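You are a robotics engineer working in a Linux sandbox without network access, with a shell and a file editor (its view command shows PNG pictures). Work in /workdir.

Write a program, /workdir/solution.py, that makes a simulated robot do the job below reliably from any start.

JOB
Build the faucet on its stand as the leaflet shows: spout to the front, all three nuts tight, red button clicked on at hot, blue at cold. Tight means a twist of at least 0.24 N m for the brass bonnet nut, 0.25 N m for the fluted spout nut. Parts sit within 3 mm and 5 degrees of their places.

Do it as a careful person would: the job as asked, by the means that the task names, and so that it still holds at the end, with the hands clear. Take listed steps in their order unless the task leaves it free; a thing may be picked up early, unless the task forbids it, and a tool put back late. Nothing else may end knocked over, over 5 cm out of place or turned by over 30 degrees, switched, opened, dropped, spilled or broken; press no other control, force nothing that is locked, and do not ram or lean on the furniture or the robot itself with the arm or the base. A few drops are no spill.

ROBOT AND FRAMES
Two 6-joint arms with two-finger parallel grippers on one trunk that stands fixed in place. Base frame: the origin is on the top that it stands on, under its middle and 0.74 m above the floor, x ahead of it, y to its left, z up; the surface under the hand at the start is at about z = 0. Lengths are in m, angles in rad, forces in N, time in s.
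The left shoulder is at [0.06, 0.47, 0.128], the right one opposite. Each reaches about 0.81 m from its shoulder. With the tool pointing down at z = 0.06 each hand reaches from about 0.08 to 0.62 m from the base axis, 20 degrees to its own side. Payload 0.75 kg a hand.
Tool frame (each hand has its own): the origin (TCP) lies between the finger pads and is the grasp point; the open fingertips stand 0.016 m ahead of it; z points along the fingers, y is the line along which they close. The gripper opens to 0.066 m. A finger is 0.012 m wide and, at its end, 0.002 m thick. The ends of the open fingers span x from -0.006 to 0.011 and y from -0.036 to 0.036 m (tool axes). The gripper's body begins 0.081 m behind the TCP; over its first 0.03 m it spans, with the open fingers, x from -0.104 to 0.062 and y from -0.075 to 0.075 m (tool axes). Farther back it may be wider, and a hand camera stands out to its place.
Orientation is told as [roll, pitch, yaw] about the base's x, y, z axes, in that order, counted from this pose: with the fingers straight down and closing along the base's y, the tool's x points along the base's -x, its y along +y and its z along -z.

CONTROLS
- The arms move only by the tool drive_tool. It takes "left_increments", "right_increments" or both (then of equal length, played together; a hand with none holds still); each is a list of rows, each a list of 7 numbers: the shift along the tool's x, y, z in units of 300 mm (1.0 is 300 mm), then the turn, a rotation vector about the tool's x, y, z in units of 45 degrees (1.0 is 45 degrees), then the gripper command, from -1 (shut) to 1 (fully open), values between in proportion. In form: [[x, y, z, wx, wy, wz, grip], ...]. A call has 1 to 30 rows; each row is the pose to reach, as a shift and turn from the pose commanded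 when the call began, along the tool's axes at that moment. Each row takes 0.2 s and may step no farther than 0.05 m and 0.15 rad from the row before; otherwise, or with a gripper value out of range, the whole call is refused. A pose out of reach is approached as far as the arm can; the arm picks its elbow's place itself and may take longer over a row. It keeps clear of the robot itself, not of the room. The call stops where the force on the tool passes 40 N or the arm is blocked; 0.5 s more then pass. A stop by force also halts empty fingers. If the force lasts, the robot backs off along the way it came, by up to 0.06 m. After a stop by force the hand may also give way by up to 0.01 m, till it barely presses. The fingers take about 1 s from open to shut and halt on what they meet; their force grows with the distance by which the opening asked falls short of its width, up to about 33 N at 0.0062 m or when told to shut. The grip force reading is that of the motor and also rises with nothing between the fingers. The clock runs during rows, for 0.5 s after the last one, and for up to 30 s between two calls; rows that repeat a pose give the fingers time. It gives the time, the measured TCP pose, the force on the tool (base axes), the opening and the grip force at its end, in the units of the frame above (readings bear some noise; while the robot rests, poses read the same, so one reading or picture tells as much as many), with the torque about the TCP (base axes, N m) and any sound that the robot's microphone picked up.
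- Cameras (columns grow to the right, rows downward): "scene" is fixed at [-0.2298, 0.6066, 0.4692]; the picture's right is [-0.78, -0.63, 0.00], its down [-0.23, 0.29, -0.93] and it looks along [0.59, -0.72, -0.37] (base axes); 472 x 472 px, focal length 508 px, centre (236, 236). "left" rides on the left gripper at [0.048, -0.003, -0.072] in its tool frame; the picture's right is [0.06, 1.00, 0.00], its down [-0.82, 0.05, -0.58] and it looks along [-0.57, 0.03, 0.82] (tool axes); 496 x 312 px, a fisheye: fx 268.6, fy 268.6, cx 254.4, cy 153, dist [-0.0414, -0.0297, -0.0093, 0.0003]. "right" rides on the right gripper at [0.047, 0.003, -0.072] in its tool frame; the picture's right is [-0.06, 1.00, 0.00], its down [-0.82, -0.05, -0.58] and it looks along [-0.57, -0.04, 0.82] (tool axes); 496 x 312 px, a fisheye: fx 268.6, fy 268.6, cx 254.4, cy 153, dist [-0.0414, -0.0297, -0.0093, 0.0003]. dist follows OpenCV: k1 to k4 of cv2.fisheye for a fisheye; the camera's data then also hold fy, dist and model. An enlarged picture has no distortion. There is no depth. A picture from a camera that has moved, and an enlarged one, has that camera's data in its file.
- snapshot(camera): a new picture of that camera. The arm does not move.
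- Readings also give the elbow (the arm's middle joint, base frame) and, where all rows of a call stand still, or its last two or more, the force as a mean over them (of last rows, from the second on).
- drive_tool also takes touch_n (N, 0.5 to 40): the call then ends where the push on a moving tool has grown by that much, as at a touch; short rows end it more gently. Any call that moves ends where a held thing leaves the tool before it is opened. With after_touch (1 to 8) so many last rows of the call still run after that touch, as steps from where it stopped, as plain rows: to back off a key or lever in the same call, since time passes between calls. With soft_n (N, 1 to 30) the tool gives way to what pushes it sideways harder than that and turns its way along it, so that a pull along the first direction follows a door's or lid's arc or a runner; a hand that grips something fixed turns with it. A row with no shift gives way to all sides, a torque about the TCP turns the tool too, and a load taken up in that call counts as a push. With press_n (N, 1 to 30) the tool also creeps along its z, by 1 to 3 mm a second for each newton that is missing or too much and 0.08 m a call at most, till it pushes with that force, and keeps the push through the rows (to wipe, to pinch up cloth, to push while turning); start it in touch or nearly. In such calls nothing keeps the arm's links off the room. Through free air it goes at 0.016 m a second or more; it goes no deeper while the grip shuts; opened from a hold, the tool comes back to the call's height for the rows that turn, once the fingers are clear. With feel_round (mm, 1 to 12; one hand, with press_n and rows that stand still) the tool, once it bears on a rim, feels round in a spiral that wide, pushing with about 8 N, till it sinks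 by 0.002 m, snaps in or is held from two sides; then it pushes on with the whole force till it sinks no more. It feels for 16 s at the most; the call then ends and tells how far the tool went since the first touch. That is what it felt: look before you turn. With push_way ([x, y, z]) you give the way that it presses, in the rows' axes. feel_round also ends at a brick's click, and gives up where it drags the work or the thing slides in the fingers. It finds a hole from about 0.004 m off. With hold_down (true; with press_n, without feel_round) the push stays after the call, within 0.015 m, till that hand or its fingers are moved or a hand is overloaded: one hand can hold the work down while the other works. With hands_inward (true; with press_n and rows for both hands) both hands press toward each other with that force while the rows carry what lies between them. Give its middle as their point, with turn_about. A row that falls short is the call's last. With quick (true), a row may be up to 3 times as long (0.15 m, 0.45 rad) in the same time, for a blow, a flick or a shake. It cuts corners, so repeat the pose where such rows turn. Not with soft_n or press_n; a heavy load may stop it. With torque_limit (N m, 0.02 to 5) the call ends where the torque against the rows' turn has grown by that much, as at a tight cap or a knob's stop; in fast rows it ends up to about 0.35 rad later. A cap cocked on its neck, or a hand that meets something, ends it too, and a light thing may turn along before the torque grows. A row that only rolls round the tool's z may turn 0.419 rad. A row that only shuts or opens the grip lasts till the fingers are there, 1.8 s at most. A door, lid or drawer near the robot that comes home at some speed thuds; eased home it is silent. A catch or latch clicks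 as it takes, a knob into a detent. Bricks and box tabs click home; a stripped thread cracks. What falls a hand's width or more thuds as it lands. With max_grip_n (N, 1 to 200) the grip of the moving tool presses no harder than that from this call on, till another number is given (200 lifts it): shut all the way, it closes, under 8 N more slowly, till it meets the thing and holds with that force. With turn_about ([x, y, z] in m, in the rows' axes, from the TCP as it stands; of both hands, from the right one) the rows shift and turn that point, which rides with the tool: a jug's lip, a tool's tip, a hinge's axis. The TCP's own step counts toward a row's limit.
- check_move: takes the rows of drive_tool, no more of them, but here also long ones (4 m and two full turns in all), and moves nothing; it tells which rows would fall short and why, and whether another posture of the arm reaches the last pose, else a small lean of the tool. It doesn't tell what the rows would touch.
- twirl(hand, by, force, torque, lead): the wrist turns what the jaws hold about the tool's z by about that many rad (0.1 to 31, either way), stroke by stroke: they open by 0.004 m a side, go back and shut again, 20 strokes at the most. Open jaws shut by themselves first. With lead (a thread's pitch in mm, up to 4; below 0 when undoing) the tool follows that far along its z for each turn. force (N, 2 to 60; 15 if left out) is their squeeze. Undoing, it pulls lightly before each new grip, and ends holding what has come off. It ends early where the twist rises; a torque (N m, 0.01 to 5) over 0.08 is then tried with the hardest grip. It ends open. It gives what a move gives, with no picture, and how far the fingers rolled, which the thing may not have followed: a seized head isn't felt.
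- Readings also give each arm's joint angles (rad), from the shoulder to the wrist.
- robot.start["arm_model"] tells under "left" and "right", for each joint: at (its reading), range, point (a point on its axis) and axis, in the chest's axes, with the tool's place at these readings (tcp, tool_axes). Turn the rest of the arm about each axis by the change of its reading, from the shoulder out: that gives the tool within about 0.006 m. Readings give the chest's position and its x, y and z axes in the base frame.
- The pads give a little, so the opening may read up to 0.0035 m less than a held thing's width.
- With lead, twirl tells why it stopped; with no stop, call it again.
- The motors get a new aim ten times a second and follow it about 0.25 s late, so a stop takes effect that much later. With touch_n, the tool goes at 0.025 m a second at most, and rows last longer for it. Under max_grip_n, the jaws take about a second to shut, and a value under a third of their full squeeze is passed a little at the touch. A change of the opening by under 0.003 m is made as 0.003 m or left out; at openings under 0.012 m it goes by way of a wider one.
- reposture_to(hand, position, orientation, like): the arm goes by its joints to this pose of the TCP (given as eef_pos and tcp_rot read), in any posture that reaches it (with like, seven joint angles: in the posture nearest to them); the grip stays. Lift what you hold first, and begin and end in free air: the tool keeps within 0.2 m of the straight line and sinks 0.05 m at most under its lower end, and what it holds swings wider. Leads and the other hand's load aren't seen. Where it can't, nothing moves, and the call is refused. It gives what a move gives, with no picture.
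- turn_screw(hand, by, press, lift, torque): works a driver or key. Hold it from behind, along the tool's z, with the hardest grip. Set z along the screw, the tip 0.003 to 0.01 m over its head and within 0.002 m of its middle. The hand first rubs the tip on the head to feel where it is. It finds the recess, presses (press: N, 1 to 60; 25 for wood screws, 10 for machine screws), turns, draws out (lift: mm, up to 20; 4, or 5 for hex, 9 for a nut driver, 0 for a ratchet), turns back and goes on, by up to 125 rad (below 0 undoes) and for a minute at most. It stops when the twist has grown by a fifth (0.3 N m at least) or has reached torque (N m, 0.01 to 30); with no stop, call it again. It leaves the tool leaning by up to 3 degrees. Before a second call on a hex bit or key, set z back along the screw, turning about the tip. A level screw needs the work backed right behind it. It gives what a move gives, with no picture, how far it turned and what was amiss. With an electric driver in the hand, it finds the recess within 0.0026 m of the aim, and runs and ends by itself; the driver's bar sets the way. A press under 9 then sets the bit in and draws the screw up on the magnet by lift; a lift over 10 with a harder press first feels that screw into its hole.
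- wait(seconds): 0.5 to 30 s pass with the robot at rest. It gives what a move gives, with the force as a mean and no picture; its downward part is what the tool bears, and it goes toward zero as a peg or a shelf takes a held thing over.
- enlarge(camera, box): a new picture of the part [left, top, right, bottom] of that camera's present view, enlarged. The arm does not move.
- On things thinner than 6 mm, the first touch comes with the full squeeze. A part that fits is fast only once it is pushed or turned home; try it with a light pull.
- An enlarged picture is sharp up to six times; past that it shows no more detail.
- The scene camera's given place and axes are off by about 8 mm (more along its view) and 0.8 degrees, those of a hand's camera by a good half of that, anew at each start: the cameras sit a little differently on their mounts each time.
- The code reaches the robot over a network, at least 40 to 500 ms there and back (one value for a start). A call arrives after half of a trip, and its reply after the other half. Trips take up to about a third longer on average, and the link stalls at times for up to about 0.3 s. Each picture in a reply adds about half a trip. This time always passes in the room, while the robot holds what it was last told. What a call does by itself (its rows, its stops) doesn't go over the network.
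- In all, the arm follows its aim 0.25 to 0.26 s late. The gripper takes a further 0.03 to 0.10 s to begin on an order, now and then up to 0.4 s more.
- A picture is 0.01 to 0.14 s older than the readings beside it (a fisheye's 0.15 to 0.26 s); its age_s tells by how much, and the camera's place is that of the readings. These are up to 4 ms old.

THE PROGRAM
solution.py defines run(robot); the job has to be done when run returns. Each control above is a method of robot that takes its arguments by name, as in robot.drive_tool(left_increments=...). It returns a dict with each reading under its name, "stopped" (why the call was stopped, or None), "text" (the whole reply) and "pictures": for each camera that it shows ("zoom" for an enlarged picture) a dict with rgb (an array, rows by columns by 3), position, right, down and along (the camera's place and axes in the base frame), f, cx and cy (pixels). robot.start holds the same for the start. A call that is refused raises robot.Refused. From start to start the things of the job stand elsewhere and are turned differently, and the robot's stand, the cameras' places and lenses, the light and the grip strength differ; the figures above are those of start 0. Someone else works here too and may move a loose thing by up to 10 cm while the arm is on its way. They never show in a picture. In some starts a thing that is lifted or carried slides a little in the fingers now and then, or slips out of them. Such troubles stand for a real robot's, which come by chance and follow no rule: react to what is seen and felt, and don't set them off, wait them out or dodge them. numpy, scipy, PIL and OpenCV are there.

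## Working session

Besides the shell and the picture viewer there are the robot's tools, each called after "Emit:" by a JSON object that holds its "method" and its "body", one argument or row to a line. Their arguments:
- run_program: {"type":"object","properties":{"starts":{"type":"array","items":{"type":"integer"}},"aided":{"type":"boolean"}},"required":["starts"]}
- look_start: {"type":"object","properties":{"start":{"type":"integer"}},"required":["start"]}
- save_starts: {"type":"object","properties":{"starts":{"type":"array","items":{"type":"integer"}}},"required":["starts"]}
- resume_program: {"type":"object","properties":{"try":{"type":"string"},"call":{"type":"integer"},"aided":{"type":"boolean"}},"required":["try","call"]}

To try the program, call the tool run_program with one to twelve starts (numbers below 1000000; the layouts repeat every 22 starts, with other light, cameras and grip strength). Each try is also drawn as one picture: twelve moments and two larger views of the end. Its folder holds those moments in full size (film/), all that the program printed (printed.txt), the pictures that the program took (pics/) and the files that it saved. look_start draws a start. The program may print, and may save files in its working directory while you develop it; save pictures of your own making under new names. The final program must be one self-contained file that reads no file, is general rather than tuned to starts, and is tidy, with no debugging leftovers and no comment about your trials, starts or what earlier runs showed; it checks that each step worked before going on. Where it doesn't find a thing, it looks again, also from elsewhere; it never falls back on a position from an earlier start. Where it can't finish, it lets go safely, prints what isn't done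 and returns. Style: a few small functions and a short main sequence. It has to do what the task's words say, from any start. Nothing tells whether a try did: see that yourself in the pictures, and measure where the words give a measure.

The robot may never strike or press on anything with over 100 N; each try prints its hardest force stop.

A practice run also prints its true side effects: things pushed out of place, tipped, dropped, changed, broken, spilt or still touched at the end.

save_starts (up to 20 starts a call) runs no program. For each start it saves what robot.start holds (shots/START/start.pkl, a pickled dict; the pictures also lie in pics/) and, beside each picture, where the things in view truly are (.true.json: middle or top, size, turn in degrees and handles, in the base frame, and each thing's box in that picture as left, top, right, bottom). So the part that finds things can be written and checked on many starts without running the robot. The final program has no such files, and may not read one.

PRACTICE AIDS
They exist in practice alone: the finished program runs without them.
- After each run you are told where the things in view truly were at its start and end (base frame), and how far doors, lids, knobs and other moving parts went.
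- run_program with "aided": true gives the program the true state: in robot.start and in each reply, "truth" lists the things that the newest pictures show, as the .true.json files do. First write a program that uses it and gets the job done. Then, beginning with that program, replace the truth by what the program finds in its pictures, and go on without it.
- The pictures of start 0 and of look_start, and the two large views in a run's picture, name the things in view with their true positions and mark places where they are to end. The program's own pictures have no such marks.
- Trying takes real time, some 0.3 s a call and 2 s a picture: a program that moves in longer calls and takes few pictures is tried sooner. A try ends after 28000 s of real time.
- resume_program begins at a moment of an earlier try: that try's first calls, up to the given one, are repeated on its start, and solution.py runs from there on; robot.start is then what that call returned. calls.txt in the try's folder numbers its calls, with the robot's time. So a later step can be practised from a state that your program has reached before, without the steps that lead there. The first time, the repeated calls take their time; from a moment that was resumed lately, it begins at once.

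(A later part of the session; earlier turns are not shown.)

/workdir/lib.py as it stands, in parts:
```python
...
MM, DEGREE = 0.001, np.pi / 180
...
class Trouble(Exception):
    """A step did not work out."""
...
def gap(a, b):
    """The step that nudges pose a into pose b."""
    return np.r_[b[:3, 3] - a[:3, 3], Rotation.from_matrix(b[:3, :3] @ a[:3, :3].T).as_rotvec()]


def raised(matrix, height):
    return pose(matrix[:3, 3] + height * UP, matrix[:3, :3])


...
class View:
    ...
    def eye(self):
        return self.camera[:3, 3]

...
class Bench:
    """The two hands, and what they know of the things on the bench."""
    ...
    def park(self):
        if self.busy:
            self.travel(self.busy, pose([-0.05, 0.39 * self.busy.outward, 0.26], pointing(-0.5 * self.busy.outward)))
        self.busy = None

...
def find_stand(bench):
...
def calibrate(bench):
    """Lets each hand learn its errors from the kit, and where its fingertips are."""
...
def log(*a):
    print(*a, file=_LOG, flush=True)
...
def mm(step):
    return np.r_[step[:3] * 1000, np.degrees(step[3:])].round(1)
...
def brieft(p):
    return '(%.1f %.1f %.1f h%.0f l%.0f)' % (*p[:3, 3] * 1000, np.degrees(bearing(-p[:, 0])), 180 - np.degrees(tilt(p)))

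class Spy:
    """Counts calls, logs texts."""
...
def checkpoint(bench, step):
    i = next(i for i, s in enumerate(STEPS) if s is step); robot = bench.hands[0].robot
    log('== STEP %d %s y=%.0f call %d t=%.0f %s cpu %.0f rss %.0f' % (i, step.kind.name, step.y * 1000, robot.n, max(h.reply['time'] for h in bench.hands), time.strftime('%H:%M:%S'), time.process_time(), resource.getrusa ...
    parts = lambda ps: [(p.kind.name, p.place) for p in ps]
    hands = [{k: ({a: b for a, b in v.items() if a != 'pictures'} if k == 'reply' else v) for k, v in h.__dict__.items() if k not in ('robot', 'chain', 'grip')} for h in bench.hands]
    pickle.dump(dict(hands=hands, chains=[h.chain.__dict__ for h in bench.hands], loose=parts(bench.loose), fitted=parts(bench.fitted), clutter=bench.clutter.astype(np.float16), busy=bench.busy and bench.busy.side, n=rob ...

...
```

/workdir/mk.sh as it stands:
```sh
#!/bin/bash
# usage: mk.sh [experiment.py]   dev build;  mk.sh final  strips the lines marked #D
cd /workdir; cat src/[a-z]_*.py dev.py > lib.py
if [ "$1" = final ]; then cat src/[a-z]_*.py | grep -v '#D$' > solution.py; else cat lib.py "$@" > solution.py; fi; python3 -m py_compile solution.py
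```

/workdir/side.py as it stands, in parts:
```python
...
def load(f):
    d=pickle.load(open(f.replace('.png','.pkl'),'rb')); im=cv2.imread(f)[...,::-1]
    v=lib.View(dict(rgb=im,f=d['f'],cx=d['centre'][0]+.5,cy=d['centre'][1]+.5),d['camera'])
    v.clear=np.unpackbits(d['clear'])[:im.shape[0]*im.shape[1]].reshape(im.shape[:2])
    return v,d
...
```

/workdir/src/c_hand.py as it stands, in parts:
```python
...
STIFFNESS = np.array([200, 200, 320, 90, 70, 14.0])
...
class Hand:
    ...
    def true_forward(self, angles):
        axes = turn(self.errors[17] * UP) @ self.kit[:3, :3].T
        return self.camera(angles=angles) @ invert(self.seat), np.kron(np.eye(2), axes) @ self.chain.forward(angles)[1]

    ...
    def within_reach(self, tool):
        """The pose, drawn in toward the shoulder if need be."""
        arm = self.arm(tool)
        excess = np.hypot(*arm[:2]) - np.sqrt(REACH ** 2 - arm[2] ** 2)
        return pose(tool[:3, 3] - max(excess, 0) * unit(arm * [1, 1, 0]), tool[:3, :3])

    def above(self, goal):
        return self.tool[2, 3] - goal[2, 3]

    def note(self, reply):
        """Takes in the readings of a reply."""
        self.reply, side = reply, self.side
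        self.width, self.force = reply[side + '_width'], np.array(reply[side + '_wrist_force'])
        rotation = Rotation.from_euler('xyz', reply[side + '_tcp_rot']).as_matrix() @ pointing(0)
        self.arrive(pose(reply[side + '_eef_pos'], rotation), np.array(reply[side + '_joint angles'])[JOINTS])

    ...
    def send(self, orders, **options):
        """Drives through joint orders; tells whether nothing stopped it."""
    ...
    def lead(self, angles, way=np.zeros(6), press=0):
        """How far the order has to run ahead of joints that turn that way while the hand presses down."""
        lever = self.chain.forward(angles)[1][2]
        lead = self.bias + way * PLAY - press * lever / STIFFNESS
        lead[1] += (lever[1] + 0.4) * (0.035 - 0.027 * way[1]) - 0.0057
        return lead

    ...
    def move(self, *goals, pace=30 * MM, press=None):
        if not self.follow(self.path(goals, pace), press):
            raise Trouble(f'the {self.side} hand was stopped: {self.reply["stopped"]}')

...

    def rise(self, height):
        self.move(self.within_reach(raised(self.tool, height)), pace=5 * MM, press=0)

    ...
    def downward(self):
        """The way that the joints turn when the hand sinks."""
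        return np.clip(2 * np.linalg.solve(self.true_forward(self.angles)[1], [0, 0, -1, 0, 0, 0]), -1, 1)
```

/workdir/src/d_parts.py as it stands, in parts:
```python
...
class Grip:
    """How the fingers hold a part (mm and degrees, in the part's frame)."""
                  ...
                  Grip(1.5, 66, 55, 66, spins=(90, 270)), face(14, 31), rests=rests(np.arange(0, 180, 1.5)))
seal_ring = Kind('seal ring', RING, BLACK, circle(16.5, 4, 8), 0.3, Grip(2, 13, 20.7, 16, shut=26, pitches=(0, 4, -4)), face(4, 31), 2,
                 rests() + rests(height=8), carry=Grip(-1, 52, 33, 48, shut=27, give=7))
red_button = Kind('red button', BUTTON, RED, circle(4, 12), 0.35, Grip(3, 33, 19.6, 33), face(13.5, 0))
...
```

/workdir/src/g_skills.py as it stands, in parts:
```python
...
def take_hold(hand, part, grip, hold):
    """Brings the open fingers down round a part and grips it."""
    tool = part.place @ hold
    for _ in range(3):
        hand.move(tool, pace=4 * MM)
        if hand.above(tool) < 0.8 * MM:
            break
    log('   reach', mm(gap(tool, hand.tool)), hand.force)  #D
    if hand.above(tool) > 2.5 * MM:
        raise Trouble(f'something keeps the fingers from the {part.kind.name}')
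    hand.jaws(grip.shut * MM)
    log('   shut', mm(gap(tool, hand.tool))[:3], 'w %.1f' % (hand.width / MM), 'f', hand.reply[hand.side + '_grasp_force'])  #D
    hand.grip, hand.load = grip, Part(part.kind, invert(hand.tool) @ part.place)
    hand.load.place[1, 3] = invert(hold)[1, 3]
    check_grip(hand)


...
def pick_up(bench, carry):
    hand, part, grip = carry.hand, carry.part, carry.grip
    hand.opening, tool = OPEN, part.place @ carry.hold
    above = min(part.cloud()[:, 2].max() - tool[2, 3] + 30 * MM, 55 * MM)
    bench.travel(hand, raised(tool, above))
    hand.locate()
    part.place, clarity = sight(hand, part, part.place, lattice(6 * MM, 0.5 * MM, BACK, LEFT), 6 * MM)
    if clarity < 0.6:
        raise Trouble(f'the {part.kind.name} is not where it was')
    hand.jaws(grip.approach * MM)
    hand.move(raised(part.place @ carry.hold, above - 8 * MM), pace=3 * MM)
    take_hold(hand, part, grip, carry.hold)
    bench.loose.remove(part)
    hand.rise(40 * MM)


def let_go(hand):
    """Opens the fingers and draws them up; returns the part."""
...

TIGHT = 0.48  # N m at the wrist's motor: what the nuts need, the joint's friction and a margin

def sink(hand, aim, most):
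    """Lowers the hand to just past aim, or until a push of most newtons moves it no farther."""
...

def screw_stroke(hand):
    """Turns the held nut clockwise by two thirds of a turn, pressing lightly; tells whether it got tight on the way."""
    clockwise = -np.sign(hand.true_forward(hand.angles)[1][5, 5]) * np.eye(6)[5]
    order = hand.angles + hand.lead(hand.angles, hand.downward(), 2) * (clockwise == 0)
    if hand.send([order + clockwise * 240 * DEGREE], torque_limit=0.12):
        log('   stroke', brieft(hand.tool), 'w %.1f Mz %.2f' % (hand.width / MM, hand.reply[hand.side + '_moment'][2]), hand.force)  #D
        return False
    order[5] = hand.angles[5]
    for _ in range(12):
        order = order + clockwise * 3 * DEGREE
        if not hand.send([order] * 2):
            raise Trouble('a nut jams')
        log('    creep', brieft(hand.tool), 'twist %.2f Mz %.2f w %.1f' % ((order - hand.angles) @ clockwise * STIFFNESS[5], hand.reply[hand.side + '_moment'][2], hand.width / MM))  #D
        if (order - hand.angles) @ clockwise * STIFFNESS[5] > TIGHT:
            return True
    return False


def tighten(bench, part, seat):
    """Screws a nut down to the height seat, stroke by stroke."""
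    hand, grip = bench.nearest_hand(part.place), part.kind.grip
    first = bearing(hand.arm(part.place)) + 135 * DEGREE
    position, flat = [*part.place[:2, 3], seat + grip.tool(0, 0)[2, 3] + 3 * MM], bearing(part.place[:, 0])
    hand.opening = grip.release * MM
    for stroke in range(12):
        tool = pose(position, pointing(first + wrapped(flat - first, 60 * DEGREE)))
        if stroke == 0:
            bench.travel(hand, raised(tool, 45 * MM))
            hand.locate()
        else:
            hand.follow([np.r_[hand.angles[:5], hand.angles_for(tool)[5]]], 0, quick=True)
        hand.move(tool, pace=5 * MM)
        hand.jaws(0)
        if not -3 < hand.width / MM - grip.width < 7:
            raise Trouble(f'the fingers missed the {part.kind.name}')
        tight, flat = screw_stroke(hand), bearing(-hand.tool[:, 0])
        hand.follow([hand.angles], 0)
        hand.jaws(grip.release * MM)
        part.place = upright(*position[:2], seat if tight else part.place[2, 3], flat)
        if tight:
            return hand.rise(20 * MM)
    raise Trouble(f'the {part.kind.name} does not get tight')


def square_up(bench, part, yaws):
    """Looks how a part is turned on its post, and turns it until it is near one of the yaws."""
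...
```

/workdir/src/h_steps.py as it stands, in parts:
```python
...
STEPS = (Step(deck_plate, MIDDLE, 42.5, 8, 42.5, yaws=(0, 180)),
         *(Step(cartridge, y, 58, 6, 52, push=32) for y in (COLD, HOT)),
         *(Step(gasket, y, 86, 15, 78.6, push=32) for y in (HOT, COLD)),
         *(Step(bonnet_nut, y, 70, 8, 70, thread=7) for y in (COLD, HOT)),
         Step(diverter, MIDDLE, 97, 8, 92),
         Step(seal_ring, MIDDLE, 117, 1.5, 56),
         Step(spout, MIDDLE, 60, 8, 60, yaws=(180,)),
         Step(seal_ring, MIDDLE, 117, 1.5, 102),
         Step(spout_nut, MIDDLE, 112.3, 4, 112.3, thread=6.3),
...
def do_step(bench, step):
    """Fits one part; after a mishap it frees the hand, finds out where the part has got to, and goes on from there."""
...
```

View /workdir/v/a.png

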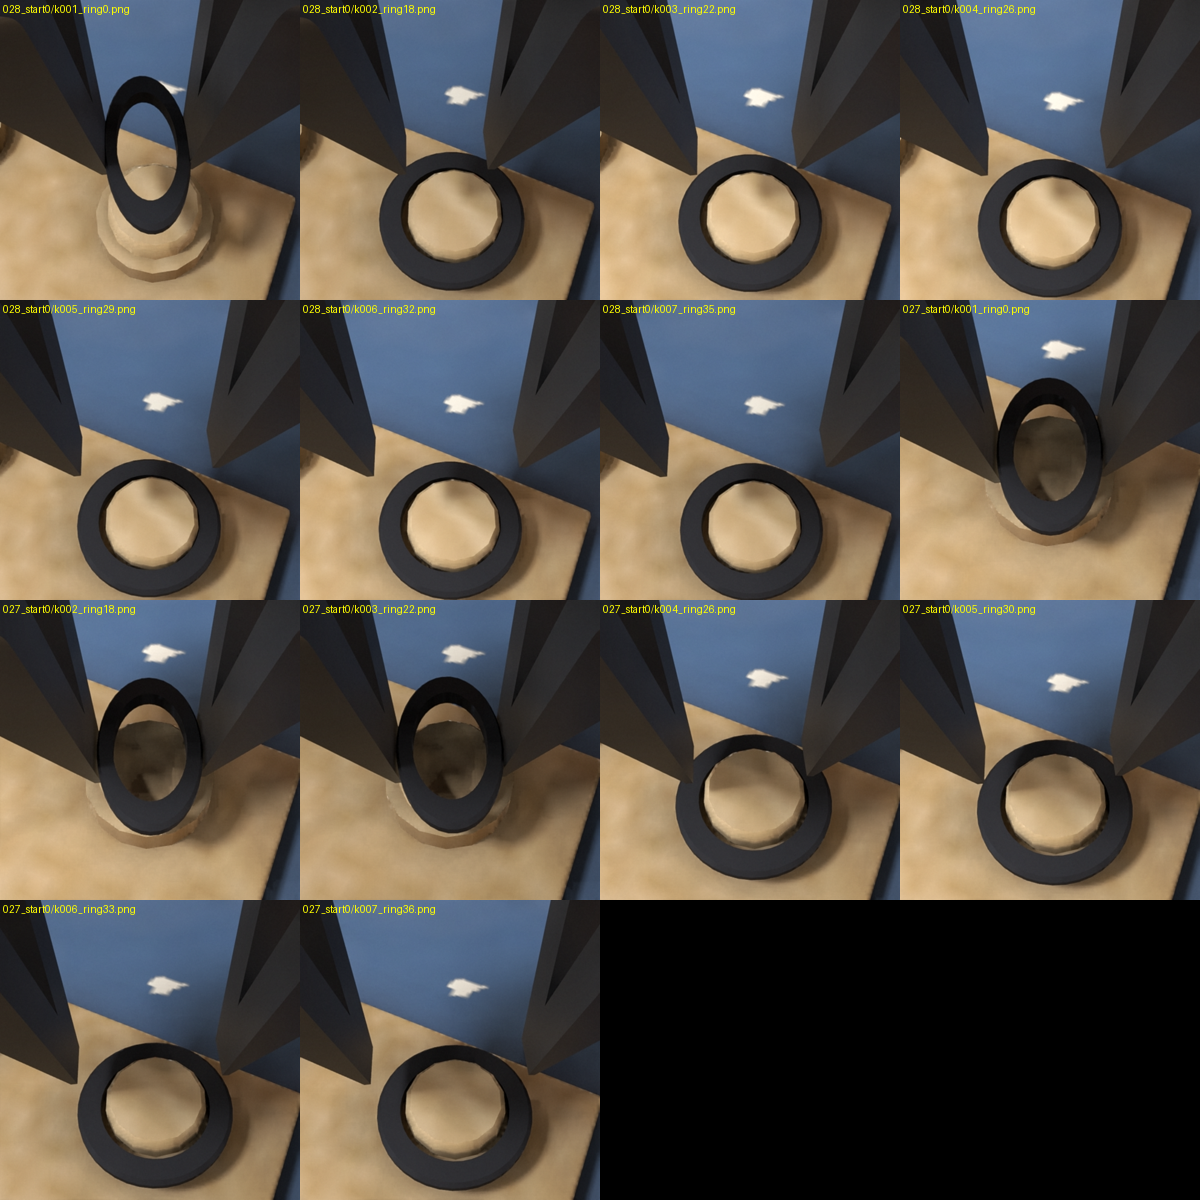

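```bash
cd /workdir && for r in 039 040 041; do echo "## $r"; grep -E 'spin|regrip|swing' runs/${r}_start0/dev.log | cut -c1-150 | awk '/regrip/{n++} {a[NR]=$0} END{print n" regrips"; for(i=(NR>9?NR-9:1);i<=NR;i++)print a[i]}'; done; grep -c spin runs/040_start0/dev.log; tail -22 runs/040_start0/solution.py | cut -c1-200; python3 - <<'P'
import json,glob
for k in range(22):
    f=glob.glob('/workdir/shots/%d/pics/*scene.true.json'%k)
    if not f: continue
    t=json.load(open(f[0])); t=t['things'] if isinstance(t,dict) else t
    print(k,[(x['name'][:9],[round(c*1000) for c in x['centre']],x['tilt']) for x in t if any(n in x['name'] for n in('ring','diverter'))])
P
```

```text
## 039
 regrips
  spin -186 [ -1.4    3.28 134.28] F [ 3.1 10.6 -1. ] Mz 0.08 behind 2 q6 2.68 w 0.037 
  spin -240 [ -1.45   2.07 133.07] F [ 8.  15.8  2.2] Mz 0.04 behind 1 q6 2.68 w 0.037 
  spin -240 [ -1.36   1.91 131.94] F [10.1 15.6  3. ] Mz 0.04 behind 1 q6 2.68 w 0.037 
  spin -240 [ -1.16   1.32 130.06] F [ 9.9 14.3  3.2] Mz 0.05 behind 1 q6 2.68 w 0.0373 
  spin -240 [ -1.55   1.77 128.23] F [ 5.9 12.4 -1.1] Mz 0.05 behind 9 q6 2.68 w 0.037 
  spin -240 [ -1.57   1.49 126.87] F [ 7.7 13.5  1.2] Mz 0.01 behind 9 q6 2.67 w 0.037 
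  spin  -48 [  1.27  -0.65 126.64] F [ -7.4 -10.3   3.9] Mz 0.2 behind 14 q6 -0.66 w 0.037 
  spin  -72 [  0.8   -1.48 126.43] F [ -7.4 -11.1   3.9] Mz 0.84 behind 52 q6 -0.28 w 0.0375 
    ('swing', array([-77.,   6.,  96.]), 'z', [0.06, 0.132], 'yaw', -96.0, 'tilt', 0) None
## 040
 regrips
## 041
 regrips
0
    h.jaws(0); h.send([h.order] * 2)
    if 0: log('  regrip at', b[:3, 3] * 1000, '->', mm(gap(b, h.tool)), 'w', h.width, 'q6 %.2f' % h.angles[5])
def level(rot):
    return pointing(np.arctan2(-rot[1, 0], -rot[0, 0]))

def run(robot):
    robot, L, R, k = restore(robot, '039_start0/cp_cap.pkl')
    h = R
    tip = stem(h, -0.1016, 0.8)
    g = pick(h, 'dome', DOME, P(25.5, -208, 12), 50 * MM, 10 * MM, 0.0, x=1 * MM, radius=0.04)
    aim = over(h, 'dome', DOME, g, tip, 0.124, 0.0, high=0.18)
    insert(h, g, aim, 0.0855, 12)
    let_go(h, 'dome', DOME, g, 62 * MM)
    checkpoint(robot, 'dome', L, R)
    tip = stem(h, -0.1016, 0.8)
    g = pick(h, 'handle', HANDLE, P(38.5, -298, 12), 22 * MM, 5 * MM, np.pi / 4, x=2 * MM, radius=0.04, spare=8 * MM)
    aim = over(h, 'handle', HANDLE, g, tip, 0.122, np.pi / 4, high=0.18)
    checkpoint(robot, 'handle_over', L, R, g=g, aim=aim)
    insert(h, g, aim, 0.122, 32)
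    checkpoint(robot, 'handle_on', L, R, g=g, aim=aim)
    let_go(h, 'handle', HANDLE, g, 30 * MM)
    checkpoint(robot, 'handle', L, R)
0 [('spout sea', [440, -325, 22], 0), ('spout sea', [440, -395, 22], 0), ('spray div', [384, -330, 30], 0)]
1 [('spout sea', [440, -325, 22], 0), ('spout sea', [440, -395, 22], 0), ('spray div', [382, -391, 30], 0)]
2 [('spout sea', [540, -325, 22], 0), ('spout sea', [540, -395, 22], 0), ('spray div', [581, -400, 18], 0)]
3 [('spout sea', [440, -325, 22], 0), ('spout sea', [440, -395, 22], 0), ('spray div', [386, -437, 18], 0)]
4 [('spout sea', [540, -325, 22], 0), ('spout sea', [540, -395, 22], 0), ('spray div', [463, -319, 30], 0)]
5 [('spout sea', [540, -325, 22], 0), ('spout sea', [540, -395, 22], 0), ('spray div', [577, -443, 18], 0)]
6 [('spout sea', [440, -325, 22], 0), ('spout sea', [440, -395, 22], 0), ('spray div', [384, -330, 30], 0)]
7 [('spout sea', [540, -325, 22], 0), ('spout sea', [540, -395, 22], 0), ('spray div', [582, -397, 18], 0)]
8 [('spout sea', [440, -325, 22], 0), ('spout sea', [440, -395, 22], 0), ('spray div', [332, -344, 30], 0)]
9 [('spout sea', [540, -325, 22], 0), ('spout sea', [540, -395, 22], 0), ('spray div', [484, -330, 30], 0)]
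10 [('spout sea', [440, -325, 22], 0), ('spout sea', [440, -395, 22], 0), ('spray div', [483, -423, 18], 0)]
11 [('spout sea', [540, -325, 22], 0), ('spout sea', [540, -395, 22], 0), ('spray div', [428, -343, 30], 0)]
12 [('spout sea', [440, -325, 22], 0), ('spout sea', [440, -395, 22], 0), ('spray div', [472, -443, 18], 0)]
13 [('spout sea', [440, -325, 22], 0), ('spout sea', [440, -395, 22], 0), ('spray div', [423, -356, 18], 90)]
14 [('spout sea', [540, -325, 22], 0), ('spout sea', [540, -395, 22], 0), ('spray div', [473, -445, 18], 0)]
15 [('spout sea', [440, -325, 22], 0), ('spout sea', [440, -395, 22], 0), ('spray div', [483, -420, 18], 0)]
16 [('spout sea', [540, -325, 22], 0), ('spout sea', [540, -395, 22], 0), ('spray div', [484, -330, 30], 0)]
17 [('spout sea', [440, -325, 22], 0), ('spout sea', [440, -395, 22], 0), ('spray div', [384, -330, 30], 0)]
18 [('spout sea', [440, -325, 22], 0), ('spout sea', [440, -395, 22], 0), ('spray div', [416, -442, 18], 0)]
19 [('spout sea', [440, -325, 22], 0), ('spout sea', [440, -395, 22], 0), ('spray div', [384, -330, 30], 0)]
20 [('spout sea', [540, -325, 22], 0), ('spout sea', [540, -395, 22], 0), ('spray div', [499, -352, 30], 0)]
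21 [('spout sea', [540, -325, 22], 0), ('spout sea', [540, -395, 22], 0), ('spray div', [494, -381, 30], 0)]
```

```bash
cd /workdir && python3 - <<'P'
def sub(p, old, new):
    s=open(p).read(); assert s.count(old)==1, (p, old); open(p,'w').write(s.replace(old,new))
sub('src/d_parts.py',"carry=Grip(-1, 52, 33, 48, shut=27, give=7)","carry=Grip(-1, 52, 27, 48, give=13)")
sub('src/d_parts.py',"Grip(2, 13, 20.7, 16, shut=26","Grip(2.3, 13, 20.7, 16, shut=26")
sub('src/h_steps.py',"117, 1.5, 56","116.7, 1.5, 56")
sub('src/h_steps.py',"117, 1.5, 102","116.7, 1.5, 102")
p='src/g_skills.py'
sub(p,"""    tool = part.place @ hold
    for _ in range(3):
        hand.move(tool, pace=4 * MM)
        if hand.above(tool) < 0.8 * MM:
            break
""","""    tool, inside = part.place @ hold, grip.shut > grip.approach
    if inside:
        hand.move(raised(tool, 2 * MM), pace=4 * MM)
        sink(hand, raised(tool, -4 * MM), 4)
        part.place = raised(part.place, hand.above(tool) + grip.low * MM)
        tool = part.place @ hold
    for _ in range(8 if inside else 3):
        hand.move(tool, pace=4 * MM)
        if inside: log('    level', mm(gap(tool, hand.tool))[:3])  #D
        if abs(hand.above(tool)) < 0.4 * MM or not inside and hand.above(tool) < 0.8 * MM:
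            break
""")
sub(p,"""    bench.loose.remove(part)
    hand.rise(40 * MM)
""","""    bench.loose.remove(part)
    hand.rise(15 * MM, pace=MM)
    log('   lifted w %.1f' % (hand.width / MM))  #D
    hand.rise(25 * MM)
""")
sub('src/c_hand.py',"""    def rise(self, height):
        self.move(self.within_reach(raised(self.tool, height)), pace=5 * MM, press=0)""","""    def rise(self, height, pace=5 * MM):
        self.move(self.within_reach(raised(self.tool, height)), pace=pace, press=0)""")
s=open(p).read()
a=s.index('def screw_stroke'); b=s.index('def tighten')
s=s[:a]+'''def screw_stroke(hand, rows):
    """Turns the held nut clockwise by two thirds of a turn, pressing lightly; tells whether it got tight on the way."""
    clockwise = -np.sign(hand.true_forward(hand.angles)[1][5, 5]) * np.eye(6)[5]
    order = hand.angles + hand.lead(hand.angles, hand.downward(), 2) * (clockwise == 0)
    for stretch in np.linspace(0, 240 * DEGREE, rows + 1)[1:].reshape(-1, 30):
        if not hand.send([order + clockwise * angle for angle in stretch], torque_limit=0.12):
            break
    else:
        log('   stroke', brieft(hand.tool), 'w %.1f Mz %.2f' % (hand.width / MM, hand.twist), hand.force)  #D
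        return False
    order[5] = hand.angles[5]
    for _ in range(12):
        order = order + clockwise * 3 * DEGREE
        if not hand.send([order] * 2):
            raise Trouble('a nut jams')
        log('    creep', brieft(hand.tool), 'lag %.2f Mz %.2f w %.1f' % ((order - hand.angles) @ clockwise * STIFFNESS[5], hand.twist, hand.width / MM))  #D
        if hand.twist > TIGHT:
            return True
    return False


'''+s[b:]
s=s.replace("screw_stroke(hand), bearing","screw_stroke(hand, 30 if stroke < 4 else 60), bearing").replace("TIGHT = 0.48","TIGHT = 0.45")
open(p,'w').write(s)
sub('src/c_hand.py',"""        rotation = Rotation.from_euler""","""        self.twist = reply[side + '_moment'][2]
        rotation = Rotation.from_euler""")
P
cat > x1.py <<'P'

def run(robot):
    robot = Spy(robot); bench = Bench(robot); find_stand(bench); calibrate(bench)
    for i in (0, 7, 8, 9, 10, 11):
        checkpoint(bench, STEPS[i]); do_step(bench, STEPS[i])
        if i in (9, 11): square_up(bench, bench.fitted[3], (180,))
    checkpoint(bench, STEPS[12]); bench.park()
P
./mk.sh x1.py; free -m; cat t2.py | head -30
```

```text
               total        used        free      shared  buff/cache   available
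Mem:            3984         368        3613          13         228        3615
Swap:              0           0           0
from side import *
from lib import *
import glob
ims=[]
for run in sys.argv[1:]:
    run=glob.glob('runs/'+run)[0]; t0=time.time()
    S=Survey([load(f)[0] for f in sorted(glob.glob(run+'/k*_wide.png'))])
    free=(LEAFLET==0)&(swollen(relief(POSTS),2*MM)==0); parts=[]
    for k in KINDS:
        t=time.time(); parts+=S.find(k,k.rests,k.count,free); print('%.1fs'%(time.time()-t))
    H=S.clutter(); print(run,len(parts),time.time()-t0)
    im=cv2.applyColorMap(np.clip(H*3000,0,255).astype(np.uint8),cv2.COLORMAP_JET); im[H==0]=60; im[(H==0)&ON_BOARD]=100
    for p in parts: f=footprint(p,0); im[f]=im[f]//2+127
    ims.append(cv2.resize(im[::-1,::-1],None,fx=1.4,fy=1.4))
grid(ims,2,'v/a.png')
```

```bash
cd /workdir && /usr/bin/time -v python3 t2.py 048_start0 2>&1 | grep -E 'Maximum res|Elapsed|runs/' || python3 - <<'P'
import subprocess,resource,time
t=time.time(); subprocess.run(['python3','t2.py','048_start0'],stdout=subprocess.DEVNULL); print(resource.getrusage(resource.RUSAGE_CHILDREN).ru_maxrss/1024, time.time()-t)
P
```

```text
414.77734375 21.013731241226196
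```

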